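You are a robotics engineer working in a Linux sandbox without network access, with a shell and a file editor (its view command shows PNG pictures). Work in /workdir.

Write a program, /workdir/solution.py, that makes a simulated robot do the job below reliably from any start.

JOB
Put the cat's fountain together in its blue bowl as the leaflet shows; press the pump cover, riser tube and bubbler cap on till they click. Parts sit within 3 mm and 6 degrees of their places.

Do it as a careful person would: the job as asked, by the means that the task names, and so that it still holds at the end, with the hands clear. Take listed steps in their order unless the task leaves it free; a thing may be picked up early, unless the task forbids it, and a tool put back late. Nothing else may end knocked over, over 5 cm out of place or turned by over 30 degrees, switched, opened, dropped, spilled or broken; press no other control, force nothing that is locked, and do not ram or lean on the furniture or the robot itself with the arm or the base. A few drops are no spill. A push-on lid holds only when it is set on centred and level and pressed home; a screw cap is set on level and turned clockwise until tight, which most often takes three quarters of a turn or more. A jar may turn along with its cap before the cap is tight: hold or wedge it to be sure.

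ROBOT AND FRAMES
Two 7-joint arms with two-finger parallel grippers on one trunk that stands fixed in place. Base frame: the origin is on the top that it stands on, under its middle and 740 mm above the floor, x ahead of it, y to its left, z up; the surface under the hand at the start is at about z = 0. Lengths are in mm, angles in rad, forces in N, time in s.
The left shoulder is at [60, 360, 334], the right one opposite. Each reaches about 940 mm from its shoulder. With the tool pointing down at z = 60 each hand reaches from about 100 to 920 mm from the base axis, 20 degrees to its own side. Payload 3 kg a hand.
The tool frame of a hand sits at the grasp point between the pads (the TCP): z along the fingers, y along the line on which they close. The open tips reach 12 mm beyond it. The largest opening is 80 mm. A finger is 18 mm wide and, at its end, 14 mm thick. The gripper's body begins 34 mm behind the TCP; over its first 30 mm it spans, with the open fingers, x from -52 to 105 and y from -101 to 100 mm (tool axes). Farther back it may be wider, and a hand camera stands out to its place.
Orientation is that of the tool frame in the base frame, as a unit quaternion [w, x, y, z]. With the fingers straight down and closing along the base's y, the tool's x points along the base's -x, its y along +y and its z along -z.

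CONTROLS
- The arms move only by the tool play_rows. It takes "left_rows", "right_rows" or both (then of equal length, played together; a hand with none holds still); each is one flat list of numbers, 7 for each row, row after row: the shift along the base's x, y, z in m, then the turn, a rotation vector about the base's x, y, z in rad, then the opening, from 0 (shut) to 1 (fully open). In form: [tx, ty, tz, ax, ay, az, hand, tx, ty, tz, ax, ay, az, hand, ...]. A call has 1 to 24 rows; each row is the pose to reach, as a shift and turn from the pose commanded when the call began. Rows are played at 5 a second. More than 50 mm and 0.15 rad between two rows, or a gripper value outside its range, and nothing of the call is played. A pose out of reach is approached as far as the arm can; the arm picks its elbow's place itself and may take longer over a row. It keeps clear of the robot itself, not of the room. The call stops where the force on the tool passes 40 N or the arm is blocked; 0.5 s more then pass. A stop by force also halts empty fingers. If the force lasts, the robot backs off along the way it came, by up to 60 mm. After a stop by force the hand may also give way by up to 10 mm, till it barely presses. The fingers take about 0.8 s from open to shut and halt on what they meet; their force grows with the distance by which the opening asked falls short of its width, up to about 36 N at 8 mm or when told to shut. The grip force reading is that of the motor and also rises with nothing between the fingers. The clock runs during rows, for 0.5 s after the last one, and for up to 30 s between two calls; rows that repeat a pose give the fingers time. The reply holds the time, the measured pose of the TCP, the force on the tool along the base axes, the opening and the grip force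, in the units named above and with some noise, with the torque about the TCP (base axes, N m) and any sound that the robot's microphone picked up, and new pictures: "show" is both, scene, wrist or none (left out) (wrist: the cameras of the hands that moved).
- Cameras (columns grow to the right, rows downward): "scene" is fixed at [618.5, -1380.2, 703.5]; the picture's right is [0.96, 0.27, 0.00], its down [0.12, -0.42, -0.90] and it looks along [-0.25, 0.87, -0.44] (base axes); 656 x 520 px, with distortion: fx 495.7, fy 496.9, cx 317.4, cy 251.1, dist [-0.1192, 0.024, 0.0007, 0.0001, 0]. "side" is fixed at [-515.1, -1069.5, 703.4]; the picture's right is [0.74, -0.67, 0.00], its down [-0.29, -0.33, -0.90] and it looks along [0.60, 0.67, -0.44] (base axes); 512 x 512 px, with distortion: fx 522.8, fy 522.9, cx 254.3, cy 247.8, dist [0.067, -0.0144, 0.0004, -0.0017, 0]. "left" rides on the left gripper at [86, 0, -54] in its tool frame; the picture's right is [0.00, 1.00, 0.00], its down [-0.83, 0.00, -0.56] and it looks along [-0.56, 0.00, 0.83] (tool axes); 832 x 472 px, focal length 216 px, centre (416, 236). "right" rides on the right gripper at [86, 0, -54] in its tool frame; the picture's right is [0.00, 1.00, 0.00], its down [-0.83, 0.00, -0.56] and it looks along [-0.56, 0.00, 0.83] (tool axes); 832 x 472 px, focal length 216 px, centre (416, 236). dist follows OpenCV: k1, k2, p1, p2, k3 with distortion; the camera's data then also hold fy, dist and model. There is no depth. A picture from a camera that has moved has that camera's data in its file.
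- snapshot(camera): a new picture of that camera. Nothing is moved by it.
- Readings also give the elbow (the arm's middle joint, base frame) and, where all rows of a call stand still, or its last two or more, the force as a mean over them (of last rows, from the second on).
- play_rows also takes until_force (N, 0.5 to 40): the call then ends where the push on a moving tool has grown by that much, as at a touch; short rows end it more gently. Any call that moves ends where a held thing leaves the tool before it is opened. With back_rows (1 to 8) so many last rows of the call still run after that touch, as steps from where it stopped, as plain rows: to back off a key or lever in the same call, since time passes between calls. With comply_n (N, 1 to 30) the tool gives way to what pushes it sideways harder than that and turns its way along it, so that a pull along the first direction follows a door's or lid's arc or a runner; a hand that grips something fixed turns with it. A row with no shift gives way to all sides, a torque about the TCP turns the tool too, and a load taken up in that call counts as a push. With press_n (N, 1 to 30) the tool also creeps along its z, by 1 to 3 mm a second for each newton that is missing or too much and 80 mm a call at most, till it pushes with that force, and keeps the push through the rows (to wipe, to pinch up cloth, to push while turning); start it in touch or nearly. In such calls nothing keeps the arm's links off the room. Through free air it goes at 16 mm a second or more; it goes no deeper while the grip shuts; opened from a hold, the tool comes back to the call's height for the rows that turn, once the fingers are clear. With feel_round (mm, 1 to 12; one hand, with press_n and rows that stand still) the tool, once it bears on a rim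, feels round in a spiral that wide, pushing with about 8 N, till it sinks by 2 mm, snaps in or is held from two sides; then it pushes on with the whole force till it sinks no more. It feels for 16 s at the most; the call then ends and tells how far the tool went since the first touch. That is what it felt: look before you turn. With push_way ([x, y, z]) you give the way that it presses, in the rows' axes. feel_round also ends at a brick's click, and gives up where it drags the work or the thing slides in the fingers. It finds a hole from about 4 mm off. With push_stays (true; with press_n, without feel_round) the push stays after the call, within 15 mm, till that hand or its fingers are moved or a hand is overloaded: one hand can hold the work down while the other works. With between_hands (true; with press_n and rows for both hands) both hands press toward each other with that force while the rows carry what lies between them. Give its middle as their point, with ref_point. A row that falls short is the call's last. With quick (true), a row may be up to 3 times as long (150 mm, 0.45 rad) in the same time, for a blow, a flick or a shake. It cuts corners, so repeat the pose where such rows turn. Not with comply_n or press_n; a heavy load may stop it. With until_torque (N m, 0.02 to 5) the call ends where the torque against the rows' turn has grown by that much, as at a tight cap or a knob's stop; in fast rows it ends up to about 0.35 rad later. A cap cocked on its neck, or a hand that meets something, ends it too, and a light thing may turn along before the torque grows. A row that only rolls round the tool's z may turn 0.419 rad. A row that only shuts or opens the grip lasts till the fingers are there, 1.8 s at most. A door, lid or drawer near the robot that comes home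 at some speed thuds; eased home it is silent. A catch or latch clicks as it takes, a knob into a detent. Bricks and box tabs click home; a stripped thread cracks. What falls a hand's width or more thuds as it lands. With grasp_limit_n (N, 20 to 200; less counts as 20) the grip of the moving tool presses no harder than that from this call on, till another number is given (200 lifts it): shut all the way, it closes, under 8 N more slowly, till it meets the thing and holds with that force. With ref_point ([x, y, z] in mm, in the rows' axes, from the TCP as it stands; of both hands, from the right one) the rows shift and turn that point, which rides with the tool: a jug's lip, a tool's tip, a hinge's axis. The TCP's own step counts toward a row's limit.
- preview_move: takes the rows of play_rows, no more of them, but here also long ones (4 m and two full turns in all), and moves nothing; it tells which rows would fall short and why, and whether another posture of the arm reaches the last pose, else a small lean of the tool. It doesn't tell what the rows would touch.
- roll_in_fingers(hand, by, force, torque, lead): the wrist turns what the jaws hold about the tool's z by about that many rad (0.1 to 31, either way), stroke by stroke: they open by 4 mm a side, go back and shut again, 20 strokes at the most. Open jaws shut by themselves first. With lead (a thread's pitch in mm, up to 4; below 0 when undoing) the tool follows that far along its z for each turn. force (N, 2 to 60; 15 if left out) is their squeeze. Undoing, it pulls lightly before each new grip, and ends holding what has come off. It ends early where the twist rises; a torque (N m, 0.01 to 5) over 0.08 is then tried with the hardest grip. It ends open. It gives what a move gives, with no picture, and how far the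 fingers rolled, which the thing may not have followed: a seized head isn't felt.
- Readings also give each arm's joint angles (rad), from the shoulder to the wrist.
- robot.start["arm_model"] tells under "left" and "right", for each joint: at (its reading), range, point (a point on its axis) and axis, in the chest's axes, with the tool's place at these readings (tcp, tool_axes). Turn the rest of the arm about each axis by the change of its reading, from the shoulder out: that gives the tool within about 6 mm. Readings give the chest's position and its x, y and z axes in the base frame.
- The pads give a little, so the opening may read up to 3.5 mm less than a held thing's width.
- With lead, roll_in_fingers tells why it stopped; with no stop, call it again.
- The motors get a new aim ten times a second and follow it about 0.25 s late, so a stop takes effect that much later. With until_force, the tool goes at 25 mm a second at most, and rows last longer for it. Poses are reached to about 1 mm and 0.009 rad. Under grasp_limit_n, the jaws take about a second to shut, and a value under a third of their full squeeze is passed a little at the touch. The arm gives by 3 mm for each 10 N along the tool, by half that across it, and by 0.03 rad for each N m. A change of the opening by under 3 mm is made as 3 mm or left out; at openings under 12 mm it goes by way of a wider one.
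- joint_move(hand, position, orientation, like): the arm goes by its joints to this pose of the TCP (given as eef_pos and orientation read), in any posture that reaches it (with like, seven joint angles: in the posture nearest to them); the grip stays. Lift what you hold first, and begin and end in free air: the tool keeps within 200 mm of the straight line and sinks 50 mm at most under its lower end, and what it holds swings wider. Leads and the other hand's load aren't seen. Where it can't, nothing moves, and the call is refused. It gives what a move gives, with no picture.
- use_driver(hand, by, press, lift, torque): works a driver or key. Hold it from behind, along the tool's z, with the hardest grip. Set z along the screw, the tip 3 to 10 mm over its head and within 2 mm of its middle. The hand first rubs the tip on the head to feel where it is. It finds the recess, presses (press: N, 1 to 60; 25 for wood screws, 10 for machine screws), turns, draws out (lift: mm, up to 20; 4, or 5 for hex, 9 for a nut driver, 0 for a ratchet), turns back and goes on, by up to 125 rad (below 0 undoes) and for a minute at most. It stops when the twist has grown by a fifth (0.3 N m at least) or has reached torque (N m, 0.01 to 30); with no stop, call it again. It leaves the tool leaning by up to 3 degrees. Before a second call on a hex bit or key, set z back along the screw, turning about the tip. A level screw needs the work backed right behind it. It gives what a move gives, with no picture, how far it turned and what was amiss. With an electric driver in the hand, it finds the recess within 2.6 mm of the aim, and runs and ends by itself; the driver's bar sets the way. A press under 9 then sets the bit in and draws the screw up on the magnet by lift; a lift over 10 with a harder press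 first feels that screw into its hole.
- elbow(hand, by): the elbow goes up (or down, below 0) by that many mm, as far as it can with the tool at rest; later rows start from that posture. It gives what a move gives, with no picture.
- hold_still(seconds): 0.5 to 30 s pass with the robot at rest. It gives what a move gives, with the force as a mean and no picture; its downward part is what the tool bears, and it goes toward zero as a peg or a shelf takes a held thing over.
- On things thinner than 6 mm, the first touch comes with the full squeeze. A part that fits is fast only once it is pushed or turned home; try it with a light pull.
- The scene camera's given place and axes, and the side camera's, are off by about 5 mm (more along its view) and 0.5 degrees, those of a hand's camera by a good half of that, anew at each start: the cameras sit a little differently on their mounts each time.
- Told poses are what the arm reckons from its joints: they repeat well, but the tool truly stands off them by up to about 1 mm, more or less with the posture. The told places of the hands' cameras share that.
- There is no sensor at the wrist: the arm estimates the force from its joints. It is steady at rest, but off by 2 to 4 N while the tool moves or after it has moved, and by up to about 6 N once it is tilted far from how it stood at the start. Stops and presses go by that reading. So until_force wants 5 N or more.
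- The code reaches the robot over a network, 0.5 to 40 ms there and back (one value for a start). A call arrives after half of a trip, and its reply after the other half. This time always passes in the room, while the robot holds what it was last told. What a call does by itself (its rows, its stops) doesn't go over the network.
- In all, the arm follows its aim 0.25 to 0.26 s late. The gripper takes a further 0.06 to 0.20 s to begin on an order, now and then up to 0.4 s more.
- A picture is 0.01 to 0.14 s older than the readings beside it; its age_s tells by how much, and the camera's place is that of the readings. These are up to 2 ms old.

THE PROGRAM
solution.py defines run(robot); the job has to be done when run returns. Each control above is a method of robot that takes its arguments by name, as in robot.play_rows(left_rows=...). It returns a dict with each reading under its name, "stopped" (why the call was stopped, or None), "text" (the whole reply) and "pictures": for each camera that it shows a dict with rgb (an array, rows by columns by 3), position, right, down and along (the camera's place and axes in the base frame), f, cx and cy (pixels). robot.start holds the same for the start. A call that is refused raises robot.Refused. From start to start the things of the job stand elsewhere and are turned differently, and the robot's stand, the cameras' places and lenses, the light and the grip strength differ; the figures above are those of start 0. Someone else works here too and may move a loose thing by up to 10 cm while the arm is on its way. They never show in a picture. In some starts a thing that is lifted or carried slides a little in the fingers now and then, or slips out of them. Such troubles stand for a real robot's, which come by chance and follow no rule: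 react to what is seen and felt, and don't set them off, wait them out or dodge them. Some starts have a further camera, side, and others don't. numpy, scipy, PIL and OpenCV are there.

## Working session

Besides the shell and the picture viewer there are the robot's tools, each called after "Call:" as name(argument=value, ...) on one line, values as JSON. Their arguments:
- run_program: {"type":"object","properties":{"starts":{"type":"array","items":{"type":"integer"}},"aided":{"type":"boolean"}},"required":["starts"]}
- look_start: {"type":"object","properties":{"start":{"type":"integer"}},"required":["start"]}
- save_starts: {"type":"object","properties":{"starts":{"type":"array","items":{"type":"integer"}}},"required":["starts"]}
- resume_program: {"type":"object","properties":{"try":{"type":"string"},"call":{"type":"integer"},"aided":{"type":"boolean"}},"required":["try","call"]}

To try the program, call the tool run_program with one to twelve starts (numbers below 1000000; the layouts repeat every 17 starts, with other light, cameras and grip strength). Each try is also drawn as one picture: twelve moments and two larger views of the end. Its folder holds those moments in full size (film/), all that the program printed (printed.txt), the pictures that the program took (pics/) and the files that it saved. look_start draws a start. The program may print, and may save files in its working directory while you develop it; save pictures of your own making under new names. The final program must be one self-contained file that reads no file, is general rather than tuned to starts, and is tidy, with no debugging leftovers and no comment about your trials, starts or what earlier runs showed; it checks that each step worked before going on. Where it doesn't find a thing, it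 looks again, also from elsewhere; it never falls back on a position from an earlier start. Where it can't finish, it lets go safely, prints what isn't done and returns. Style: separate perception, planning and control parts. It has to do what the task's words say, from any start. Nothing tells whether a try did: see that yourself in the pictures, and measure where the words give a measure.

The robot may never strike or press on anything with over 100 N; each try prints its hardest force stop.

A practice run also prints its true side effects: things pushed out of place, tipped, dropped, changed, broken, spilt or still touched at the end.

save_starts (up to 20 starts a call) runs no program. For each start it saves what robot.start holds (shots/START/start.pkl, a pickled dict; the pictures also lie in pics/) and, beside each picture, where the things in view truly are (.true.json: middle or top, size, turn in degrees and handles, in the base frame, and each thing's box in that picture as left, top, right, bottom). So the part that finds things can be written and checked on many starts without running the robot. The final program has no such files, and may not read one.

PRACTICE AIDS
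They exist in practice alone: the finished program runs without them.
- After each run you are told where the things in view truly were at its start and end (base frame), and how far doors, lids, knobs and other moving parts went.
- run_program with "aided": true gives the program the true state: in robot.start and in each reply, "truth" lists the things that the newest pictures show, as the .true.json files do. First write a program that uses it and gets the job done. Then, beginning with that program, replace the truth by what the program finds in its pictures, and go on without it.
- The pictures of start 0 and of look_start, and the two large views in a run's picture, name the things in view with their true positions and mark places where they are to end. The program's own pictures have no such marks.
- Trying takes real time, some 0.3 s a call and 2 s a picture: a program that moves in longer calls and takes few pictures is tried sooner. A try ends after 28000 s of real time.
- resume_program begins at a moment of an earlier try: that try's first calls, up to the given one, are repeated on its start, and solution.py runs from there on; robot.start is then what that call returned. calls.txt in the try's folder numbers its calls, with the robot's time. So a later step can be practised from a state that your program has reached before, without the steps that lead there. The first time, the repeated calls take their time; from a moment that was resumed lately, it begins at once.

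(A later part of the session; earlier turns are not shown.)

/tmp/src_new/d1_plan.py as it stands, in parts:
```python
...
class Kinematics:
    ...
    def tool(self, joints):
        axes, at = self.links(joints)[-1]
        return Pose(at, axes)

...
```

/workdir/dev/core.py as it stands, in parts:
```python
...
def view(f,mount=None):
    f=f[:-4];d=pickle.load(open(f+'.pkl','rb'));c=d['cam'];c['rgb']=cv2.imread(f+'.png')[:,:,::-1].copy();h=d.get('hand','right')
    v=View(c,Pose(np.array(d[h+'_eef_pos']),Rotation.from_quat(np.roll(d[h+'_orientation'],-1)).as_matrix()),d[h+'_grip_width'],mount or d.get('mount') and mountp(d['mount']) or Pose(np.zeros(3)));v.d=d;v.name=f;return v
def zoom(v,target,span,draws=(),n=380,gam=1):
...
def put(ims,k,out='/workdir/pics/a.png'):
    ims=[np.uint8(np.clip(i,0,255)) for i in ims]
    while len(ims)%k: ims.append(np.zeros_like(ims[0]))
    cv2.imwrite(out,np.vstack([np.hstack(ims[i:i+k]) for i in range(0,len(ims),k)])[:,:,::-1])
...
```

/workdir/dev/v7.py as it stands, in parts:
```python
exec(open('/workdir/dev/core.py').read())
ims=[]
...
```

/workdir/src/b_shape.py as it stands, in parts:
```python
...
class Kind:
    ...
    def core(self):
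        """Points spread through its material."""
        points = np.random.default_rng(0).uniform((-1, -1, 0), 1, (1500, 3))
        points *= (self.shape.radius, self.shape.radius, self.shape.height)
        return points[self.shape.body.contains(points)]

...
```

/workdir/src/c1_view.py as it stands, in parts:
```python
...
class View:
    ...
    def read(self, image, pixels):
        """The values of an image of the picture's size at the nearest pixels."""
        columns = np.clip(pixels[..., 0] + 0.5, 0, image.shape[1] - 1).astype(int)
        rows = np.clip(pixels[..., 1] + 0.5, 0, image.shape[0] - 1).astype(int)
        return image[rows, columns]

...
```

```bash
cd /workdir; cat src/d2_handling.py; cat dev/lg.sh dev/core.py dev/rec.py dev/main.py
```

```text
def rings_of(thing):
    """Upright rings and cylinders that cover a thing."""
    kind, (x, y, z) = thing.kind, thing.pose.at
    if kind is BOWL:
        return [(x, y, 86.8, 92, -100, 60), (x, y, 77.8, 92, -100, 36), solid(x, y, 80, 6), solid(x, y, 19.5, 12)]
    if thing.tilt < 0.2:
        return [solid(x, y, radius, z + top) for radius, top in kind.bulk]
    radius, length = kind.shape.radius, kind.shape.height
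    stations = thing.pose.to_outer(np.linspace(0, length, int(length / radius) + 2)[:, None] * UP)
    return [solid(x, y, radius, z + radius * np.sin(thing.tilt)) for x, y, z in stations]


@dataclass
class Table:
    """What stands where: the bowl with what is fitted in it, and the loose things."""
    leaflet_x: float = 500.0
    fitted: list = field(default_factory=list)
    loose: list = field(default_factory=list)
    unexplained: np.ndarray = field(default_factory=lambda: np.zeros((0, 3)))

    def things(self, without=None):
        return [thing for thing in self.fitted + self.loose if thing is not without]

    def find(self, kind):
        return next((thing for thing in self.things() if thing.kind is kind), None)

    def is_bare(self, place, radius):
        return np.count_nonzero(apart(self.unexplained, place) < radius) < 4 + radius / 6

    def in_bowl(self, place):
        return apart(place, self.find(BOWL).middle) < BOWL.shape.radius

    def update(self, thing, seen):
        for things in (self.fitted, self.loose):
            things[:] = [seen if other is thing else other for other in things]

    def move_bowl(self, place):
        """Note a new place of the bowl; what is fitted in it goes along."""
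        shift = (place - self.find(BOWL).pose.at) * (1, 1, 0)
        self.fitted = [thing.shifted(shift) for thing in self.fitted]

    def seat_of(self, part):
        """Where a part belongs; the holder's wells go to the left and right, as in the leaflet."""
        guide, bowl = self.find(part.guide).pose, self.find(BOWL).pose
        places = [bowl.at + side * guide.axes @ WELL_AT.at for side in (1, -1)] if part is CARTRIDGE else [guide.at]
        place = next(place for place in places
                     if not any(other.kind is part and apart(place, other.middle) < 20 for other in self.fitted))
        return upright((*place[:2], part.seat), np.pi / 2)


@dataclass
class Station:
    """Where a part is taken or set down.

    way lists shifts from the frame, along which the hand comes in; joints is its posture at the first of them.
    """
    frame: Pose
    way: list
    joints: np.ndarray


@dataclass
class Transfer:
    """One grip on a part, from one station to another."""
    grip: Pose
    take: Station
    put: Station


class Handling:
    """Chooses viewpoints, grips and stations."""
    TURNS = np.radians(np.arange(0, 360, 15))
    SIDE_HOLDS = [(0.65, 2), (0.65, 6), (0.35, 6), (0.65, 9), (0.1, 9), (0.65, 11), (0.65, 12.5)]
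    HIGHEST_THING = RISER.shape.height

    def __init__(self, planner, table, other_arm):
        self.planner, self.table, self.other_arm = planner, table, other_arm

    def around(self, opening, without=None, held=None):
        """The surroundings of the open hand, or of the hand with a thing that is given in the tool frame."""
        hand = hand_points(opening)
        if held:
            skin = np.vstack([circle(radius, z, 16) for radius, top in held.kind.bulk for z in (0, top)])
            hand = np.vstack([hand, held.pose.to_outer(skin)])
        rings = [ring for thing in self.table.things(without) for ring in rings_of(thing)]
        return Surroundings(rings, self.table.leaflet_x, self.other_arm, hand)

    def aloft(self):
        """The surroundings of an open hand that keeps above whatever may stand on the table."""
        return replace(self.around(FULL_OPENING), floor=self.HIGHEST_THING, travel_gap=NARROW_GAP)

    def posture(self, poses, near):
        """The best posture for any of these poses above the table, or None."""
        best = self.planner.best_path([[pose] for pose in poses], self.aloft(), near)

    def shows(self, tool, target, thing):
        """Whether nothing but a thing itself stands between the camera and a point of it."""
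        rings = self.around(FULL_OPENING, thing).rings + self.planner.foot[1:]
        ray = np.linspace(tool.to_outer(CAMERA_AT), target, 40)
        return gap_to_rings(ray[np.linalg.norm(ray - target, axis=1) > 24], rings).min() > 6

    @staticmethod
    def aimed_at(target, distance, headings, leans):
        """Poses of the tool in which the camera looks at a point from a distance."""
        turns = [tool_axes(heading, np.radians(lean)) for heading in headings for lean in leans]
        return [Pose(target - axes @ (CAMERA_AT + distance * CAMERA_ALONG), axes) for axes in turns]

    def viewpoint(self, thing, near, earlier=()):
        """A posture for a close and new view of a thing, or None; if possible a free view, and a slanting one."""
        poses = self.aimed_at(thing.middle, 155 + thing.kind.size, self.TURNS, (-54, -44, -34, -24, -14, 0))
        poses = [pose for pose in poses
                 if all(np.linalg.norm(pose.to_outer(CAMERA_AT) - view.camera.at) > 90 for view in earlier)]
        free = [pose for pose in poses if self.shows(pose, thing.middle, thing)]
        slanting = [pose for pose in free if pose.axes[2] @ CAMERA_ALONG > -0.95]
        postures = (self.posture(choice, near) for choice in (slanting, free, poses))
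        return next((joints for joints in postures if joints is not None), None)

    def _station(self, choices, grip, around, near, least_gap=1.5):
        """The best among several (frame, way) choices, or None."""
        paths = []
        for frame, way in choices:
            corners = [frame.shifted(step).carrying(grip) for step in (*way, 0 * UP)]
            paths.append(corners[:1] + [pose for a, b in zip(corners, corners[1:]) for pose in a.line_to(b, 7)])
        best = self.planner.best_path(paths, around, near, least_gap)
        return best and Station(*choices[best[0]], best[1])

    def above(self, part, place):
        """The rise that takes the fingers off a part at a place, and the part off what it is sunk in or threaded on."""
        tops = [other.pose.at[2] + other.kind.shape.height for other in self.table.fitted
                if apart(other.middle, place) < (BOWL.shape.radius if other.kind is BOWL else 20)]
        return max(max(tops, default=0) + 9 - place[2], part.rise) * UP

    def _take(self, thing, pose, turns, grip, near):
        """The hand arrives where the camera sees the part."""
        part, above = thing.kind, self.above(thing.kind, pose.at)
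        frames = [pose.carrying(upright((0, 0, 0), turn)) for turn in turns]
        choices = [(frame, [above, 12 * UP]) for frame in frames if self.table.in_bowl(pose.at)
                   or self.shows(frame.shifted(above).carrying(grip), pose.to_outer(part.tips * UP), thing)]
        return self._station(choices, grip, self.around(part.opening, thing), near)

    def _put(self, thing, seat, turns, grip, near):
        """A wide part arrives to one side of its seat, so that the camera can see past it."""
        part, above = thing.kind, self.above(thing.kind, seat.at)
        frames = [seat.carrying(upright((0, 0, 0), turn)) for turn in turns]
        if part.wide:
            choices = [(frame, [above + side * frame.axes[:, 1], above]) for frame in frames for side in (110, -110)]
        else:
            choices = [(frame, [above]) for frame in frames]
        return self._station(choices, grip, self.around(part.width + 8, thing), near)

    def is_clear(self, thing, frame, grip):
        """Whether the open hand has room to grip a thing in this frame."""
        poses = [frame.shifted(z * UP).carrying(grip) for z in (0, thing.kind.rise)]
        room, foot = self.planner.hand_gaps(poses, self.around(thing.kind.opening, thing))
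        return room.min() > 1 and foot.min() > 0.5

    def palm_is_clear(self, tool):
        """Whether the gripper's body touches nothing at a pose."""
        return self.planner.hand_gaps([tool], replace(self.around(FULL_OPENING), hand=HAND_POINTS))[0].min() > 1

    def fitting(self, thing, near):
        """A transfer of an upright part to its seat, or None."""
        part, seat = thing.kind, self.table.seat_of(thing.kind)
        inward = self.table.find(BOWL).pose.at - seat.at
        for grip in map(part.grip, part.leans):
            turns = list(np.arctan2(inward[1], inward[0]) - yaw_of(seat) + np.radians([0, 10, -10, 20, -20])
                         if part is CARTRIDGE else self.TURNS)
            while put := self._put(thing, seat, turns, grip, near):
                turn = yaw_of(put.frame) - yaw_of(seat)
                if take := self._take(thing, thing.pose, [turn, turn + np.pi] if part is HOLDER else self.TURNS,
                                      grip, put.joints):
                    return Transfer(grip, take, put)
                turns = [other for other in turns if part is HOLDER and np.cos(other - turn) < 0.999]
        return None

    def _handy_spots(self, thing, near):
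        """Free spots on the table, the nearest first, from which a part can be taken with its own grip."""
        part = thing.kind
        rings = self.around(FULL_OPENING, thing).rings + self.planner.foot[1:]
        for reach in (25, 45, 70, 100, 130, 160, 200, 240, 280):
            for spot in thing.middle * (1, 1, 0) + circle(reach, 0, 16):
                if (gap_to_rings(spot[None] + 3 * UP, rings) > part.size + 15
                        and self.table.is_bare(spot, part.size + 15)
                        and all(self._take(thing, upright(spot + shift), self.TURNS, part.grip(part.leans[0]), near)
                                for shift in (0, *circle(8, 0, 4)))):
                    yield spot

    def _stand(self, thing, grip, near):
        """A station at which a part that is held with this grip can be stood on the table, or None."""
        around = self.around(thing.kind.opening, thing)
        stations = (self._station([(upright(spot, turn), [50 * UP]) for turn in self.TURNS], grip, around, near)
                    for spot in islice(self._handy_spots(thing, near), 20))
        return next(filter(None, stations), None)

    def _slight_take(self, thing, near):
        """A grip and a station for lifting a part out of a tight place, or None.

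        The way out draws back as it rises, which unfolds the arm.
        """
        part, around = thing.kind, self.around(thing.kind.opening, thing)
        inward = thing.pose.to_inner(self.planner.foot_centre)
        frames = [thing.pose.carrying(upright((0, 0, 0), np.arctan2(inward[1], inward[0]) + turn)) for turn in self.TURNS]
        slight = [part.slight_grip(lean, reach) for reach in (14, 10, 6.5) for lean in (-45, -55, -35, -62, 20)]
        raised = [part.grip(lean).shifted(3 * UP) for lean in (0, 15, -20, -45)]
        for grip in (part.grip(0), *slight, *raised):
            backs = [-unit(frame.carrying(grip).axes[:, 2] * (1, 1, 0)) for frame in frames]
            choices = [(frame, [65 * UP + 20 * back, 25 * UP + 4 * back]) for frame, back in zip(frames, backs)]
            if station := self._station(choices, grip, around, near, least_gap=3.0):
                return grip, station
        return None

    def staging(self, thing, near):
        """A transfer to a handy spot for a part that cannot be taken as it must be held, or None."""
        if thing.fallen:
            return self._righting(thing, near)
        if not (found := self._slight_take(thing, near)):
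            return None
        grip, take = found
        put = self._stand(thing, grip, take.joints)
        return put and Transfer(grip, take, put)

    def _tippings(self, thing, pose, near, tip=True):
        """Ways to take a fallen part at a pose: a grip, a station, and the tilt at which to set it down.

        With tip, the wrist stands a lying part up, or lays an upturned one on its side, and gravity may do the rest.
        """
        part, lying, around = thing.kind, Thing(thing.kind, pose), self.around(thing.kind.opening, thing)
        headings = self.TURNS if np.sin(lying.tilt) < 0.2 else [np.arctan2(*pose.axes[1::-1, 2])]
        tilts = np.pi / 2 + np.arange(0, 0.35, 0.1) if lying.tilt > 2 else np.arange(0, 0.38 * part.tipping_angle, 0.1)
        leans = sorted(np.radians(np.arange(-60, 46, 5)), key=abs)
        spins = [0.0] if len(headings) > 1 else [0.0, 0.17, -0.17, 0.33, -0.33]
        way = [(75 if self.table.in_bowl(pose.at) else 50) * UP]
        for spin, tilt, hold, lean, side in product(spins, tilts if tip else [lying.tilt], self.SIDE_HOLDS, leans, (1, -1)):
            grip = part.side_grip(lean + side * lying.tilt, *hold)
            landing = part.resting(0 * UP, 0.0, side * tilt).carrying(grip)
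            if landing.axes[2, 2] > -0.5 or landing.to_outer(around.hand)[:, 2].min() < 2.5:
                continue
            frames = [part.centred(lying.middle, heading + np.pi * (side < 0), side * lying.tilt)
                      .carrying(upright(0 * UP, spin)) for heading in headings]
            if station := self._station([(frame, way) for frame in frames], grip, around, near):
                yield grip, station, side * tilt

    def _righting(self, thing, near):
        """A transfer that stands a fallen part up, or else leaves it lying better for that; or None."""
        part, around = thing.kind, self.around(thing.kind.opening, thing)
        for tip in (True, False):
            ways = list(islice(self._tippings(thing, thing.pose, near, tip), 3))
            spots = islice(self._handy_spots(thing, near), 0, 24 if ways else 0, 2)
            for spot, (grip, take, tilt) in ((spot, way) for spot in spots for way in ways):
                choices = [(part.resting(spot, turn, tilt), [50 * UP]) for turn in self.TURNS]
                while put := self._station(choices, grip, around, take.joints):
                    if abs(tilt) < 0.5 or any(self._tippings(thing, put.frame, put.joints)):
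                        return Transfer(grip, take, put)
                    choices = [choice for choice in choices if choice[0] is not put.frame]
        return None

    def sliding(self, shift, near):
        """A station at which the shut fingers have drawn the bowl along by a shift, from inside; or None.

        They meet its wall squarely if they can, so that it does not turn.
        """
        bowl = self.table.find(BOWL)
        rings = [ring for thing in self.table.loose for ring in rings_of(thing)] + self.planner.foot[1:]
        track = np.linspace(bowl.pose.at, bowl.pose.at + shift, 8) + 2 * UP
        gaps = np.minimum(gap_to_rings(track, rings), self.table.leaflet_x - track[:, 0]) - BOWL.shape.radius
        if gaps.min() < min(gaps[0] - 1, 6) or not self.table.is_bare(track[-1], BOWL.shape.radius):
            return None
        end = upright(track[-1] * (1, 1, 0) + TO_WALL * unit(shift), np.arctan2(shift[1], shift[0]))
        start = -shift - 12 * unit(shift)
        stations = (self._station([(end.carrying(upright(0 * UP, turn)), [start + 30 * UP, start]) for turn in turns],
                                  IN_BOWL, self.around(0, bowl), near, least_gap=3.0)
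                    for turns in (self.TURNS[::6], self.TURNS))
        return next(filter(None, stations), None)

    def making_room(self, thing, near):
        """A small shift of the bowl after which a part beside it can be lifted out, with some to spare; or None."""
        bowl = self.table.find(BOWL).pose.at
        if self.table.in_bowl(thing.middle):
            return None
        for spare, distance in product((6, 0), (20, 40, 60, 80, 100)):
            shifts = sorted(circle(distance, 0, 24), key=lambda shift: -apart(bowl + shift, thing.middle))[:10]
            free = (shift for shift in shifts if self.sliding(shift, near))
            for shift in islice(free, 2):
                table = replace(self.table)
                table.move_bowl(bowl + shift - spare * unit(shift))
                after = Handling(self.planner, table, self.other_arm)
                if (any(after._tippings(thing, thing.pose, near, tip=False)) if thing.fallen
                        else after._slight_take(thing, near)):
                    return shift
        return None
#!/bin/bash
# short log: notes and calls with options.  usage: lg.sh RUNPREFIX [width]
f=runs/$1/log.txt
grep -v -e ' snapshot ' $f | grep -e '#' -e '{' -e REFUSED -e stopped -e heard -e short | sed -E "s/ q \[[^]]*\] F/ F/; s/play_rows r //; s/  +/ /g; s/\[ /[/g; s/'//g; s/, push_way: \[0, 0, -1\]//" | cut -c1-${2:-200}
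import glob,pickle,time,sys
sys.path.insert(0,"/workdir")
for _f in sorted(glob.glob('/workdir/src/*.py')): exec(compile(open(_f).read(),_f,'exec'))
np.set_printoptions(precision=2,suppress=True,linewidth=170)
def mountp(m): return Pose(np.array(m[:3],float),Rotation.from_rotvec(np.array(m[3:6])/100).as_matrix())
def m6(p): return np.r_[p.at,100*Rotation.from_matrix(p.axes).as_rotvec()]
def view(f,mount=None):
    f=f[:-4];d=pickle.load(open(f+'.pkl','rb'));c=d['cam'];c['rgb']=cv2.imread(f+'.png')[:,:,::-1].copy();h=d.get('hand','right')
    v=View(c,Pose(np.array(d[h+'_eef_pos']),Rotation.from_quat(np.roll(d[h+'_orientation'],-1)).as_matrix()),d[h+'_grip_width'],mount or d.get('mount') and mountp(d['mount']) or Pose(np.zeros(3)));v.d=d;v.name=f;return v
def zoom(v,target,span,draws=(),n=380,gam=1):
    a=np.asarray(target,float)-v.camera.at;D=np.linalg.norm(a);a/=D
    r=unit(np.cross(a,[0,0,1.]));cam=Pose(v.camera.at,np.c_[r,np.cross(a,r),a]);f=n*D/span
    x,y=np.meshgrid(np.arange(n)-n/2+.5,np.arange(n)-n/2+.5)
    im=sample(v.rgb,v.project(cam.to_outer(np.stack([x,y,0*x+f],-1))));im=(255*(np.clip(im,0,255)/255.)**gam).astype(np.uint8)
    for k,t in enumerate(draws):
        P=cam.to_inner(t.pose.to_outer(v.edges_of(t.kind.shape,t.pose,[d for d in draws if d is not t],spacing=span/50*v.focal/D)[0]))
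        for u in P[:,:2]/P[:,2:]*f+n/2-.5: cv2.circle(im,tuple(np.int32(np.round(u))),1,[(255,0,0),(0,255,0),(255,255,0),(0,255,255),(255,0,255)][k%5],-1)
    return im
def put(ims,k,out='/workdir/pics/a.png'):
    ims=[np.uint8(np.clip(i,0,255)) for i in ims]
    while len(ims)%k: ims.append(np.zeros_like(ims[0]))
    cv2.imwrite(out,np.vstack([np.hstack(ims[i:i+k]) for i in range(0,len(ims),k)])[:,:,::-1])
def tilt(p): return np.degrees(np.arccos(np.clip(p.axes[2,2],-1,1)))
KN={p.name:p for p in [BOWL,STAND]+STEPS}


# ---- development only: recorder ----
import pickle, time
np.set_printoptions(precision=2, suppress=True, linewidth=170)
class Recorder:
    def __init__(s, robot):
        s._r = robot; s.start = robot.start; s.Refused = robot.Refused; s.n = 0; s.state = {}; s.truth = {}; s.tag = ''; s.log = []; s.extra = {}
        s._upd(robot.start)
    def _upd(s, r):
        s.state.update({k: v for k, v in r.items() if k.startswith(('left_', 'right_', 'time'))})
        for t in r.get('truth', []):
            if 'size' in t:
                n = t['name']
                if n == 'charcoal cartridge':
                    ks = [m for m in ('c1', 'c2') if m in s.truth]
                    d = [np.linalg.norm(np.subtract(s.truth[m]['centre'], t['centre'])) for m in ks]
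                    n = 'c%d' % (len(ks) + 1) if len(ks) < 2 and min(d + [99]) > 20 else ks[int(np.argmin(d))]
                s.truth[n] = t
    def __getattr__(s, name):
        f = getattr(s._r, name)
        def call(**kw):
            s.n += 1
            try: r = f(**kw)
            except s.Refused as e:
                s.log.append((s.n, name, 'REFUSED %s' % e, np.round(kw.get('like', 0), 2))); s._flush(); raise
            s._upd(r)
            if name == 'snapshot':
                pic = r['pictures'][kw['camera']]
                nm = 's%03d_%s' % (s.n, s.tag or kw['camera'])
                cv2.imwrite(nm + '.png', pic['rgb'][:, :, ::-1])
                pickle.dump({**s.state, 'truth': r.get('truth'), 'cam': {k: v for k, v in pic.items() if k != 'rgb'}, 'hand': kw['camera'], **s.extra}, open(nm + '.pkl', 'wb'))
                s.log.append((s.n, name, nm))
            else:
                h = kw.get('hand') or ('left' if 'left_rows' in kw else 'right')
                extra = [l for l in r['text'].split('\n') if not l.startswith(('left_', 'right_', 'chest', 'time', 'truth', 'right joints allow', 'head pan', 'stopped in', 'stops so', 'left joints allow'))]
                opts = {k: v for k, v in kw.items() if k not in ('left_rows', 'right_rows', 'hand', 'position', 'orientation', 'like')}
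                st = s.state
                s.log.append((s.n, name, h[0], 't', st['time'], st[h + '_eef_pos'], 'q', np.round(st[h + '_joint angles'], 2).tolist(), 'F', st[h + '_force'], 'w', st[h + '_grip_width'], st[h + '_gripper_force'], opts or '', (r['stopped'] or '')[:90], extra or ''))
            s._flush()
            return r
        return call
    def _flush(s):
        with open('log.txt', 'a') as f:
            for l in s.log: print(*l, file=f)
        s.log = []

    def note(s, *a):
        s.log.append(('   #',) + a); s._flush()
def m6(p): return np.r_[p.at, 100 * Rotation.from_matrix(p.axes).as_rotvec()]
def tiltof(p): return np.degrees(p.axes[:2, 2])

# ---- development only: logging of the job ----
import functools, traceback, sys
def tshort(t):
    if t is None: return None
    if isinstance(t, Thing): return '%s %s tilt%.1f s%.2f' % (t.kind.name.split()[-1][:5], np.round(t.pose.at, 1), np.degrees(t.tilt), t.support)
    if isinstance(t, Pose): return str(np.round(t.at, 1))
    if isinstance(t, Transfer): return 'lean %.0f h %.0f %.0f roll %.0f put %s q %s %s' % (np.degrees(np.arctan2(t.grip.axes[0, 2], -t.grip.axes[2, 2])), np.degrees(yaw_of(t.take.frame)), np.degrees(yaw_of(t.put.frame)), np.degrees(np.arccos(t.take.frame.axes[2, 2].clip(-1, 1))), np.round(t.put.frame.at), t.take.joints, t.put.joints)
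    if isinstance(t, (list, tuple)): return '; '.join(str(tshort(u)) for u in t)
    return str(t)[:60]
REC = [None]; JOB = [None]
def logged(owner, name, show=None, tag=False):
    f = getattr(owner, name) if owner else globals()[name]
    @functools.wraps(f)
    def g(*a, **k):
        r = REC[0]
        if tag: r.tag = name + '_' + (JOB[0].to_do[0].name.split()[-1] if JOB[0].to_do else '')
        t0 = time.time(); out = f(*a, **k)
        if show: r.note(name, show(out, *a), *(['%.0fs' % (time.time() - t0)] if time.time() - t0 > 3 else []))
        return out
    setattr(owner, name, g) if owner else globals().__setitem__(name, g)
def tr(kind):
    T = REC[0].truth; ns = ['c1', 'c2'] if kind is CARTRIDGE else ['fountain bowl'] if kind is BOWL else [kind.name]
    return ' '.join('T%s z%s t%s' % (T[n]['centre'][:2], T[n]['foot_top_z'][0], T[n].get('tilt')) for n in ns if n in T)
_look = Job.look
def look(s):
    r = REC[0]; r.extra = dict(mount=m6(s.mount).tolist(), held=s.held and (s.held.kind.name, m6(s.held.pose).tolist()),
        things=[(t.kind.name, m6(t.pose).tolist()) for t in s.table.things()])
    r.tag = sys._getframe(1 + 2 * (sys._getframe(1).f_code.co_name == 'look_from' and sys._getframe(2).f_code.co_name == 'view_of')).f_code.co_name + '_' + (s.to_do[0].name.split()[-1] if s.to_do else '')
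    return _look(s)
Job.look = look
_sight = sight; LAST = []
def sight(*a, **k):
    out = _sight(*a, **k); LAST.append(out); del LAST[:-5]; return out
logged(None, 'calibrate', lambda o, *a: '%s %s' % (m6(o[0]), tshort(o[1])))
logged(Survey, 'inventory', lambda o, *a: tshort(o))
logged(Handling, 'fitting', lambda o, s, t, *a: '===== %s %s' % (tshort(t), tshort(o)))
logged(Handling, 'staging', lambda o, *a: tshort(o))
logged(Handling, 'making_room', lambda o, *a: o)
logged(Job, 'slide_bowl', lambda o, s, *a: tshort(LAST[-2:]) + tr(BOWL))
logged(Planner, 'route', lambda o, s, a, b, ar, lv=False: '%s %s' % (o and len(o), lv))
logged(Job, 'examine', lambda o, s, g: '%s -> %s %s | %s %s' % (g.spot.round(), tshort(o), o and o.middle.round(), tr(g.kind), g.kind.name.split()[-1]))
logged(Job, 'confirm', lambda o, *a: tshort(o) + ' ' + tr(o.kind))
logged(Job, 'watch_held', lambda o, s, v: '%s in grip %s %s s%.2f %.2f' % (o.kind.name.split()[-1][:5], s.grip.carrying(s.held.pose).at, tiltof(s.grip.carrying(s.held.pose)), LAST[-2].support, LAST[-1].support))
logged(Job, 'aim', lambda o, s: tshort(o) + ' | ' + tshort([l for l in LAST[-3:] if l.kind.name != s.held.kind.name]))
logged(Job, 'check_seated', lambda o, s, l: tshort([x for x in LAST if x.kind is l.kind]) + ' ' + tr(l.kind))
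_T = Trouble.__init__
def _init(s, *a):
    _T(s, *a); REC[0] and REC[0].note('!!!!! TROUBLE', *a, '| last:', tshort(LAST[-2:]))
Trouble.__init__ = _init
_install = Job.install
def install(s):
    save(s, 'pre'); _install(s)
    if len(s.table.fitted) > UPTO: raise StopIteration
def save(s, tag):
    pickle.dump(dict(mount=m6(s.mount), fitted=[(t.kind.name, m6(t.pose)) for t in s.table.fitted], loose=[(t.kind.name, m6(t.pose)) for t in s.table.loose], leaflet_x=s.table.leaflet_x, at_bowl=s.at_bowl), open('state_%d_%d.pkl' % (len(s.table.fitted) - 1, REC[0].n), 'wb'))
Job.install = install
UPTO = 99
def run(robot):
    REC[0] = Recorder(robot); JOB[0] = j = Job(REC[0]); t0 = time.time()
    try: j.run()
    except StopIteration: pass
    except Exception: print(traceback.format_exc()[-900:])
    print('real %.0f s, robot %.0f s' % (time.time() - t0, REC[0].state['time']))
```

```bash
cd /workdir; bash dev/lg.sh 048_start437 260 | awk '/=====.*cap/{f=1} f' | head -70; ls runs/048_start437 | tail -50
```

```text
 # fitting ===== cap [391.7 -722.6 -0. ] tilt0.0 s0.86 lean 0 h -45 -30 roll 0 put [370. -351. 105.] q [-0.74 0.43 -0.08 2.4 0.1 0.31 -0.12] [-0.94 -0.65 1.22 2.93 1. 0.75 -0.12]
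 # route 1 False
 # confirm cap [389.7 -725.9 -0.1] tilt0.0 s0.93 
323 t 497.4 [390.6, -724.9, 14.3] F [0.5, 1.5, 2.2] w 35.9 0.1 {until_force: 10} 
324 t 498.5 [390.6, -724.9, 14.3] F [0.4, 1.4, 2.3] w 22.9 23.7 {grasp_limit_n: 40} 
 # route 1 True
 # watch_held cap in grip [-0.26 -0.59 -0.79] [-0.34 0.19] s0.90 0.89
 # aim [370.3 -351.2 105.4] | bowl [370.7 -351.4 0.4] tilt0.0 s0.78; bowl [370.7 -351.4 0.4] tilt0.0 s0.78; cup [370.3 -351.2 76.3] tilt0.0 s0.83
329 t 504.5 [371.4, -350.6, 136.0] F [1.0, 0.5, 1.3] w 22.9 24.2 {until_force: 10} 
 # watch_held cap in grip [-0.16 -0.94 -0.84] [-0.18 0.31] s0.88 0.89
 # aim [370.3 -351.8 105. ] | bowl [370.7 -351.8 -0. ] tilt0.0 s0.76; bowl [370.7 -351.8 -0. ] tilt0.0 s0.76; cup [370.3 -351.8 76. ] tilt0.0 s0.85
332 t 507.7 [371.8, -351.5, 120.6] F [-0.8, 1.8, 11.5] w 22.9 24.3 {until_force: 15} 
333 t 509.8 [372.2, -351.7, 120.4] F [-1.2, 2.7, 17.3] w 22.9 23.6 {press_n: 17} 
334 t 511.9 [372.8, -351.7, 119.4] F [-1.2, 1.8, 23.8] w 22.9 24.1 {press_n: 23} [heard: snap]
 # route 1 False
 # !!!!! TROUBLE it does not sit in its place | last: bowl [370.8 -352. 0.1] tilt0.0 s0.74; bowl [370.8 -352. 0.1] tilt0.0 s0.74
340 t 518.2 [372.4, -416.5, 179.0] F [1.5, 1.4, 2.9] w 31.9 0.0 {until_force: 15} 
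 # route 1 False
 # route 1 False
 # route 1 False
 # route 1 False
 # route 1 False
 # inventory cap [370.2 -355.1 105.1] tilt0.8 s0.85; stand [197.9 -480.4 -0. ] tilt0.0 s0.72
 # fitting ===== cap [370.2 -355.1 105.1] tilt0.8 s0.85 lean 0 h -30 -30 roll 1 put [370. -352. 105.] q [-0.97 -0.66 1.23 2.92 1.02 0.77 -0.16] [-0.94 -0.65 1.22 2.93 0.99 0.74 -0.12]
 # route 2 False
 # confirm cap [370.4 -354.3 105.2] tilt0.8 s0.92 
357 t 538.3 [370.7, -353.5, 118.2] F [0.9, 0.4, 0.7] w 35.9 0.0 {until_force: 10} 
358 t 539.3 [370.8, -353.6, 119.1] F [0.5, 2.0, 1.1] w 22.9 24.3 {grasp_limit_n: 40} 
 # route 1 True
 # watch_held cap in grip [-0.14 -0.65 -0.58] [-0.14 -0.19] s0.90 0.90
 # aim [370.2 -351.3 105.4] | bowl [370.6 -351.4 0.4] tilt0.0 s0.65; bowl [370.6 -351.3 0.3] tilt0.0 s0.64; cup [370.4 -352.5 76.4] tilt0.0 s0.41
362 t 542.5 [370.4, -350.3, 135.5] F [1.1, 1.6, -0.7] w 22.9 24.0 {until_force: 10} 
 # watch_held cap in grip [-0.02 -0.28 -0.16] [-0.29 -0.23] s0.91 0.90
 # aim [371.4 -351.4 105.1] | bowl [370.9 -351. 0.1] tilt0.0 s0.75; bowl [370.9 -351. 0.1] tilt0.0 s0.75; cup [371.4 -351.4 76.3] tilt0.0 s0.67
365 t 545.7 [371.9, -351.6, 118.9] F [-0.7, 0.4, 8.8] w 22.9 24.0 {until_force: 15} 
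366 t 547.8 [372.3, -352.0, 118.9] F [-0.7, 0.6, 16.1] w 22.9 23.9 {press_n: 17} 
367 t 549.9 [373.3, -352.0, 118.8] F [-2.1, 1.5, 21.0] w 22.9 24.4 {press_n: 23} 
368 t 552.0 [374.3, -352.0, 117.1] F [-2.2, 1.2, 29.5] w 23.1 23.9 {press_n: 30} 
 # watch_held cap in grip [0.05 -0.63 1.29] [0.37 0.35] s0.86 0.86
 # aim [370.8 -352. 105.1] | bowl [371. -351.2 0.1] tilt0.0 s0.78; bowl [371. -351.2 0.1] tilt0.0 s0.78; cup [370.8 -352. 76.1] tilt0.0 s0.82
372 t 556.4 [371.0, -351.8, 117.4] F [1.3, 0.9, 4.5] w 23.1 24.2 {until_force: 15} 
373 t 558.5 [372.3, -352.2, 117.4] F [-0.4, 1.1, 14.1] w 23.1 24.2 {press_n: 17} 
374 t 560.6 [372.6, -351.9, 117.3] F [0.3, 0.7, 21.5] w 23.1 23.5 {press_n: 23} 
375 t 562.7 [373.8, -351.9, 116.8] F [-0.8, 1.4, 29.9] w 23.1 23.9 {press_n: 30} 
 # watch_held cap in grip [-0.05 -0.58 1.83] [0.18 0.87] s0.89 0.87
 # aim [370.9 -351.9 105.6] | bowl [370.8 -351.7 0.6] tilt0.0 s0.77; bowl [370.8 -351.7 0.6] tilt0.0 s0.77; cup [370.9 -351.9 76.7] tilt0.0 s0.81
379 t 567.0 [371.9, -351.8, 116.9] F [0.3, 0.9, 4.5] w 23.1 24.1 {until_force: 15} 
380 t 569.1 [373.3, -352.7, 116.8] F [-0.9, 2.9, 15.9] w 23.1 23.9 {press_n: 17} 
381 t 571.2 [373.7, -352.8, 116.7] F [-2.1, 2.9, 22.3] w 23.1 24.0 {press_n: 23} 
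382 t 573.4 [374.4, -353.0, 116.3] F [-1.1, -0.4, 27.9] w 23.1 24.5 {press_n: 30} 
 # watch_held cap in grip [-0.58 -0.61 2.32] [1.26 0.69] s0.87 0.87
 # aim [371.4 -352.2 105.2] | bowl [370.8 -351.1 0.2] tilt0.0 s0.76; bowl [370.8 -351.1 0.2] tilt0.0 s0.76; cup [371.4 -352.2 76.2] tilt0.0 s0.82
386 t 577.7 [371.1, -351.1, 116.4] F [0.5, 0.8, 2.4] w 23.1 24.1 {until_force: 15} 
387 t 579.9 [371.3, -351.2, 116.3] F [0.3, 2.5, 14.5] w 23.1 24.0 {press_n: 17} 
388 t 582.0 [371.5, -351.2, 116.3] F [-2.2, 3.0, 21.8] w 23.1 24.3 {press_n: 23} 
389 t 584.0 [371.8, -351.4, 116.0] F [-4.4, 3.0, 29.2] w 23.1 23.4 {press_n: 30} 
 # watch_held cap in grip [-0.6 -0.9 2.39] [1.48 0.83] s0.86 0.86
 # aim [370.5 -352. 105.2] | bowl [370.6 -351.4 0.2] tilt0.0 s0.81; bowl [370.6 -351.4 0.2] tilt0.0 s0.81; cup [370.5 -352. 76.2] tilt0.0 s0.71
393 t 588.4 [371.5, -350.2, 116.5] F [-0.5, 2.4, 4.0] w 23.1 23.5 {until_force: 15} 
394 t 590.5 [372.0, -350.2, 116.5] F [-4.3, 2.2, 16.2] w 23.1 24.0 {press_n: 17} 
395 t 592.6 [372.4, -350.3, 116.4] F [-4.2, 0.5, 22.4] w 23.1 23.7 {press_n: 23} 
396 t 594.7 [372.6, -350.2, 116.4] F [-6.9, 1.1, 29.7] w 23.1 23.8 {press_n: 30} 
 # watch_held cap in grip [-0.52 -0.63 2.43] [1.47 0.85] s0.87 0.87
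 # aim [371.9 -350.1 105.3] | bowl [370.9 -351.4 0.3] tilt0.0 s0.75; bowl [370.9 -351.4 0.3] tilt0.0 s0.75; cup [371.9 -350.1 76.2] tilt0.0 s0.72
400 t 599.1 [372.1, -350.4, 116.5] F [-1.2, 1.0, 5.5] w 23.1 24.5 {until_force: 15} 
401 t 601.2 [372.3, -350.3, 116.5] F [-3.9, 1.5, 16.6] w 23.1 24.4 {press_n: 17} 
402 t 603.3 [372.6, -350.4, 116.4] F [-5.3, 1.6, 21.0] w 23.1 23.8 {press_n: 23} 
403 t 605.4 [372.6, -350.2, 116.4] F [-5.7, 0.1, 27.5] w 23.1 24.1 {press_n: 30} 
 # watch_held cap in grip [-0.57 -0.51 2.47] [1.7 0.78] s0.86 0.86
 # aim [372.2 -349.5 104.9] | bowl [370.9 -351.3 -0.1] tilt0.0 s0.77; bowl [370.9 -351.3 -0.1] tilt0.0 s0.77; cup [372.2 -349.5 75.9] tilt0.0 s0.69
s772_look_from_cap.png
s774_look_from_cap.pkl
s774_look_from_cap.png
s776_look_from_cap.pkl
s776_look_from_cap.png
s778_look_from_cap.pkl
s778_look_from_cap.png
s780_look_from_cap.pkl
s780_look_from_cap.png
s784_fetch_cap.pkl
s784_fetch_cap.png
s789_aim_cap.pkl
s789_aim_cap.png
s791_aim_cap.pkl
s791_aim_cap.png
s798_aim_cap.pkl
s798_aim_cap.png
s805_aim_cap.pkl
s805_aim_cap.png
s812_aim_cap.pkl
s812_aim_cap.png
s819_aim_cap.pkl
s819_aim_cap.png
s826_aim_cap.pkl
s826_aim_cap.png
s833_aim_cap.pkl
s833_aim_cap.png
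s840_aim_cap.pkl
s840_aim_cap.png
s849_set_down_cap.pkl
s849_set_down_cap.png
solution.py
state_0_49.pkl
state_0_86.pkl
state_10_318.pkl
state_10_351.pkl
state_10_435.pkl
state_10_522.pkl
state_10_608.pkl
state_10_694.pkl
state_10_780.pkl
state_1_130.pkl
state_2_151.pkl
state_3_172.pkl
state_4_194.pkl
state_5_215.pkl
state_6_233.pkl
state_7_251.pkl
state_8_268.pkl
state_9_291.pkl
```

```bash
cd /workdir; sed -n 1,323p src/b_shape.py | sed -n 130,323p
```

```text
GREY = (0.01, 0.00, -0.75), (0.07, 0.07, 0.45)
WHITE = (0.03, -0.05, -0.3), (0.07, 0.08, 0.45)
STEEL = (0.03, -0.05, -0.5), (0.07, 0.08, 0.8)
GREEN = (-0.60, -0.08, -0.8), (0.25, 0.10, 0.6)
PINK = (0.47, 0.16, -0.5), (0.16, 0.09, 0.7)
YELLOW = (0.14, -1.00, -0.5), (0.10, 0.30, 0.5)


@dataclass(frozen=True, eq=False)
class Kind:
    """What a thing looks like; bulk lists the (radius, top) of the cylinders that cover it."""
    name: str
    colour: tuple
    shape: Shape
    bulk: tuple

    @property
    def wide(self):
        return self.shape.radius > 60

    @property
    def size(self):
        """How far it reaches from its middle, whichever way it lies."""
        return max(self.shape.radius, self.shape.height / 2)

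    @cached_property
    def core(self):
        """Points spread through its material."""
        points = np.random.default_rng(0).uniform((-1, -1, 0), 1, (1500, 3))
        points *= (self.shape.radius, self.shape.radius, self.shape.height)
        return points[self.shape.body.contains(points)]

    def centred(self, middle, heading, tilt):
        """Its pose with its middle at a point and its top tilted towards a heading."""
        axes = turn_about(2, heading) @ turn_about(1, tilt)
        return Pose(middle - self.shape.height / 2 * axes[:, 2], axes)

    def middle_height(self, tilt):
        """How high its middle is above its lowest point."""
        radii, heights = self.shape.body.corners.T
        return ((self.shape.height / 2 - heights) * np.cos(tilt) + radii * abs(np.sin(tilt))).max()

    def resting(self, spot, heading, tilt):
        """Its pose when it rests on a spot."""
        return self.centred(spot + self.middle_height(tilt) * UP, heading, tilt)


@dataclass(frozen=True, eq=False)
class Part(Kind):
    """A part of the fountain: how it is held, and where it ends in the bowl."""
    width: float          # between the pads
    tips: float           # height of the fingers' lowest point over its foot
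    entry: float          # height of its foot over the table where the fit begins
    seat: float           # height of its foot over the table when it is home
    guide: Kind           # the fitted thing that shows where it goes
    leans: tuple = (0,)   # of the tool, in degrees, in the order of choice
    rests: tuple = (0, 90, 180)  # the tilts at which it can come to rest, in degrees
    face: tuple = None    # the colour of its ends, where that is another
    clicks: bool = False
    soft: bool = False

    @property
    def opening(self):
        return self.width + 12

    @property
    def rise(self):
        """How far above its grip the fingers are well clear of it."""
        return max(22.0, self.shape.height - self.tips + 12)

    @property
    def tipping_angle(self):
        radii, heights = self.shape.body.corners.T
        return np.arctan2(radii[heights == 0].max(), self.shape.height / 2)

    def grip(self, lean):
        """The pose of the tool in the part's frame, for a lean in degrees."""
        lean = np.radians(lean)
        reach = FINGER_TIP * np.cos(lean) + FINGER_HALF_WIDTH * abs(np.sin(lean))
        return Pose((self.tips + reach) * UP, tool_axes(0.0, lean))

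    def side_grip(self, lean, share, depth):
        """A grip from any side, for a lean in rad: some share up the part's wall, with its axis beyond the TCP."""
        radii, heights = self.shape.body.corners.T
        wall, axes = heights[np.abs(radii - self.width / 2) < 0.6], tool_axes(0.0, lean)
        return Pose((wall.min() + share * np.ptp(wall)) * UP - depth * axes[:, 2], axes)

    def slight_grip(self, lean, reach):
        """A high, leaning grip in which the fingers reach only so far past the part's axis."""
        lean = np.radians(lean)
        sine, cosine = abs(np.sin(lean)), np.cos(lean)
        back = FINGER_TIP * sine + FINGER_HALF_WIDTH * cosine - reach
        lowest = self.tips + 3 - max(2 * FINGER_HALF_WIDTH * cosine - reach, 0) * sine / cosine
        return Pose(np.array([-back * np.sign(lean), 0, lowest + FINGER_TIP * cosine + FINGER_HALF_WIDTH * sine]),
                    tool_axes(0.0, lean))


@dataclass(frozen=True, eq=False)
class Thing:
    """A thing at a pose; support is the share of its edges that the pictures bore out."""
    kind: Kind
    pose: Pose
    support: float = 1.0

    @property
    def middle(self):
        return self.pose.to_outer(self.kind.shape.height / 2 * UP)

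    @property
    def tilt(self):
        return np.arccos(np.clip(self.pose.axes[2, 2], -1, 1))

    @property
    def askew(self):
        return self.tilt > 0.04

    @property
    def fallen(self):
        return self.tilt > 0.5

    @property
    def stands_well(self):
        """Whether it can be taken for its seat as it is; the pads square a hard part up, but not a soft one."""
        return not (self.askew if self.kind.soft else self.fallen)

    @property
    def spot(self):
        """The place under its middle on which it rests."""
        return self.middle - self.kind.middle_height(self.tilt) * UP

    def shifted(self, shift):
        return replace(self, pose=self.pose.shifted(shift))

    def stood_at(self, height):
        """The same thing, exactly upright and with its foot at a height."""
        return replace(self, pose=upright((*self.pose.at[:2], height), yaw_of(self.pose)))

    def overlaps(self, other):
        return apart(self.middle, other.middle) < self.kind.shape.radius + other.kind.shape.radius - 6


BOWL = Kind("bowl", BLUE,
            Shape((0, 0), (86, 0), (92, 10), (92, 57.6), (90.4, 60), (88.4, 60), (86.8, 58.8), (86.8, 36.2),
                  (77.8, 36.2), (77.8, 6.2), (19.5, 6.2), (19.5, 12.2), (17.3, 12.2), (16.4, 11), (16.4, 6.2),
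                  (0, 6.2)),
            bulk=((92, 60),))
IN_BOWL = Pose(60 * UP, tool_axes(0.0))
TO_WALL = 77.0
STAND = Kind("impeller stand", WHITE, Shape((0, 0), (19, 0), (19, 4), (9, 4), (9, 11), (6.3, 11), (6.3, 4), (0, 4)),
             bulk=((19, 4), (9, 11)))
IN_STAND = upright((0, 0, 4))
WELL_AT = upright((55, 0, 0))
WELL_HOLES = Holes(2.7, [(0, 0, 3), *circle(12, 3, 6)])
RIB = Block((34, -1.2, 3), (85.5, 1.2, 6))
VANE = Block((2.6, -0.6, 18.2), (9.5, 0.6, 26.8))

MOTOR = Part("pump motor", BLACK,
             Shape((0, 0), (15, 0), (16, 1), (16, 18), (12.6, 18), (12.6, 21), (11.5, 22), (6.6, 22), (5.5, 20.8),
                   (5.5, 5.5), (0, 5.5)),
             bulk=((16, 22),), width=32, tips=11, entry=12, seat=6, guide=BOWL)
IMPELLER = Part("impeller", WHITE,
                Compound(Shape((0, 0), (5, 0), (5, 16.6), (9.3, 16.6), (9.3, 18.2), (2.7, 18.2), (2.7, 26.8),
                               (0, 26.8)), 6, [(VANE, upright((0, 0, 0)))]),
                bulk=((9.5, 27),), width=19, tips=18.5, entry=28, seat=11.5, guide=MOTOR,
                leans=(0, 10, 15), rests=(0, 75, 90, 180))
COVER = Part("pump cover", GREY,
             Shape((13, 0), (16, 0), (16, 18), (15, 19), (6, 19), (6, 28), (5, 29), (3.9, 29), (3.9, 17), (13, 17)),
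             bulk=((16, 19), (6, 29)), width=32, tips=5, entry=28, seat=24, guide=MOTOR,
             rests=(0, 90, 135, 180), clicks=True)
FOAM = Part("foam sleeve", BLACK, ring(20, 27.5, 0, 26),
            bulk=((27.5, 26),), width=55, tips=13, entry=12, seat=6, guide=BOWL,
            leans=(0, -10), rests=(0, 90), soft=True)
RISER = Part("riser tube", WHITE,
             Shape((6, 0), (9, 0), (9, 62), (6.3, 62.4), (6.3, 69), (5.3, 70), (3.7, 70), (3.7, 10)),
             bulk=((9, 70),), width=18, tips=33, entry=53, seat=43, guide=COVER, clicks=True)
HOLDER = Part("filter holder", WHITE,
              Compound(Shape((17.4, 0), (86.5, 0), (86.5, 3), (21.1, 3), (21.1, 22), (17.4, 22)), 2,
                       [(ring(20.6, 24, 3, 9.5), WELL_AT), (WELL_HOLES, WELL_AT),
                        (RIB, upright((0, 0, 0), np.pi / 3)), (RIB, upright((0, 0, 0), -np.pi / 3))]),
              bulk=((86.5, 10), (21, 22)), width=42, tips=11.5, entry=60, seat=36, guide=BOWL,
              leans=(-47, -52), rests=(0,))
CARTRIDGE = Part("charcoal cartridge", GREEN, Shape((0, 0), (19, 0), (20, 1), (20, 14.6), (17.3, 16), (0, 16)),
                 bulk=((20, 16),), width=40, tips=8.8, entry=46, seat=39, guide=HOLDER,
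                 leans=(15, 10, 20, 0), rests=(0, 90), face=WHITE)
DISC = Part("drinking disc", STEEL,
            Shape((9.4, 0), (17, 0), (17, 3), (84, 3), (81, 6), (14, 6), (14, 22), (9.4, 22)),
            bulk=((84, 6), (14, 22)), width=28, tips=8, entry=105, seat=54, guide=RISER,
            leans=(-47, -52), rests=(0,))
CUP = Part("spout cup", PINK, Shape((9.4, 0), (14.4, 0), (27, 17.3), (27, 28), (12, 22.6), (12, 28), (9.4, 28)),
           bulk=((27, 28),), width=54, tips=12, entry=105, seat=76, guide=DISC,
           leans=(0, -10, 10), rests=(0, 54, 90, 180))
CAP = Part("bubbler cap", YELLOW, Shape((6.5, 0), (12, 0), (12, 12.3), (8, 16), (0, 16), (0, 10), (6.5, 10)),
           bulk=((12, 16),), width=24, tips=2.5, entry=113, seat=105, guide=CUP, clicks=True)
STEPS = [MOTOR, IMPELLER, COVER, FOAM, RISER, HOLDER, CARTRIDGE, CARTRIDGE, DISC, CUP, CAP]
```

```bash
cd /workdir; ls runs/048_start437 | grep -E 's3[0-6]' | grep png; sed -n '/^33[0-9] /p' runs/048_start437/log.txt | cut -c1-250; cat > dev/v8.py <<'E'
exec(open('/workdir/dev/core.py').read())
fs=sorted(glob.glob('/workdir/runs/048_start437/s3[3-6]*.png'))
ims=[]
for f in fs:
    n=int(f.split('/')[-1][1:4])
    if n in (330,337,339,356,361,363):
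        v=view(f);print(f,v.tool.at)
        ims.append(zoom(v,(370.7,-351.5,95),130,n=420))
put(ims,3)
E
python3 dev/v8.py
```

```text
s300_fetch_cup.png
s311_aim_cup.png
s313_aim_cup.png
s318_check_seated_cup.png
s322_fetch_cap.png
s328_aim_cap.png
s330_aim_cap.png
s337_check_seated_cap.png
s339_<lambda>_cap.png
s343_look_from_cap.png
s345_look_from_cap.png
s347_look_from_cap.png
s349_look_from_cap.png
s351_look_from_cap.png
s356_fetch_cap.png
s361_aim_cap.png
s363_aim_cap.png
330 snapshot s330_aim_cap
331 play_rows r t 505.4 [370.9, -351.1, 130.3] q [-0.98, -0.56, 1.27, 2.93, 1.0, 0.66, -0.13] F [-1.0, 0.9, 1.2] w 22.9 24.1   
332 play_rows r t 507.7 [371.8, -351.5, 120.6] q [-1.03, -0.52, 1.33, 2.92, 1.0, 0.6, -0.13] F [-0.8, 1.8, 11.5] w 22.9 24.3 {'until_force': 15}  
333 play_rows r t 509.8 [372.2, -351.7, 120.4] q [-1.04, -0.51, 1.33, 2.92, 1.0, 0.6, -0.13] F [-1.2, 2.7, 17.3] w 22.9 23.6 {'press_n': 17, 'push_way': [0, 0, -1]}  
334 play_rows r t 511.9 [372.8, -351.7, 119.4] q [-1.04, -0.5, 1.34, 2.92, 1.0, 0.59, -0.13] F [-1.2, 1.8, 23.8] w 22.9 24.1 {'press_n': 23, 'push_way': [0, 0, -1]}  ['heard: snap']
335 play_rows r t 513.8 [372.8, -351.7, 119.7] q [-1.04, -0.51, 1.33, 2.92, 1.0, 0.6, -0.13] F [1.0, -0.2, 0.5] w 31.9 0.1   
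336 play_rows r t 514.9 [370.6, -351.6, 137.6] q [-0.95, -0.59, 1.23, 2.93, 0.98, 0.69, -0.11] F [0.0, 1.3, 0.1] w 31.9 0.0   
337 snapshot s337_check_seated_cap
338 joint_move r t 517.1 [372.6, -417.1, 169.1] q [-1.18, -0.04, 0.61, 2.67, 0.81, 1.28, 0.43] F [0.3, 2.5, 1.9] w 31.9 0.0   
339 snapshot s339_<lambda>_cap
/workdir/runs/048_start437/s330_aim_cap.png [ 371.4 -350.6  136. ]
/workdir/runs/048_start437/s337_check_seated_cap.png [ 370.6 -351.6  137.6]
/workdir/runs/048_start437/s339_<lambda>_cap.png [ 372.6 -417.1  169.1]
/workdir/runs/048_start437/s356_fetch_cap.png [ 370.2 -355.2  144.2]
/workdir/runs/048_start437/s361_aim_cap.png [ 370.7 -351.7  144.4]
/workdir/runs/048_start437/s363_aim_cap.png [ 370.4 -350.3  135.5]
```

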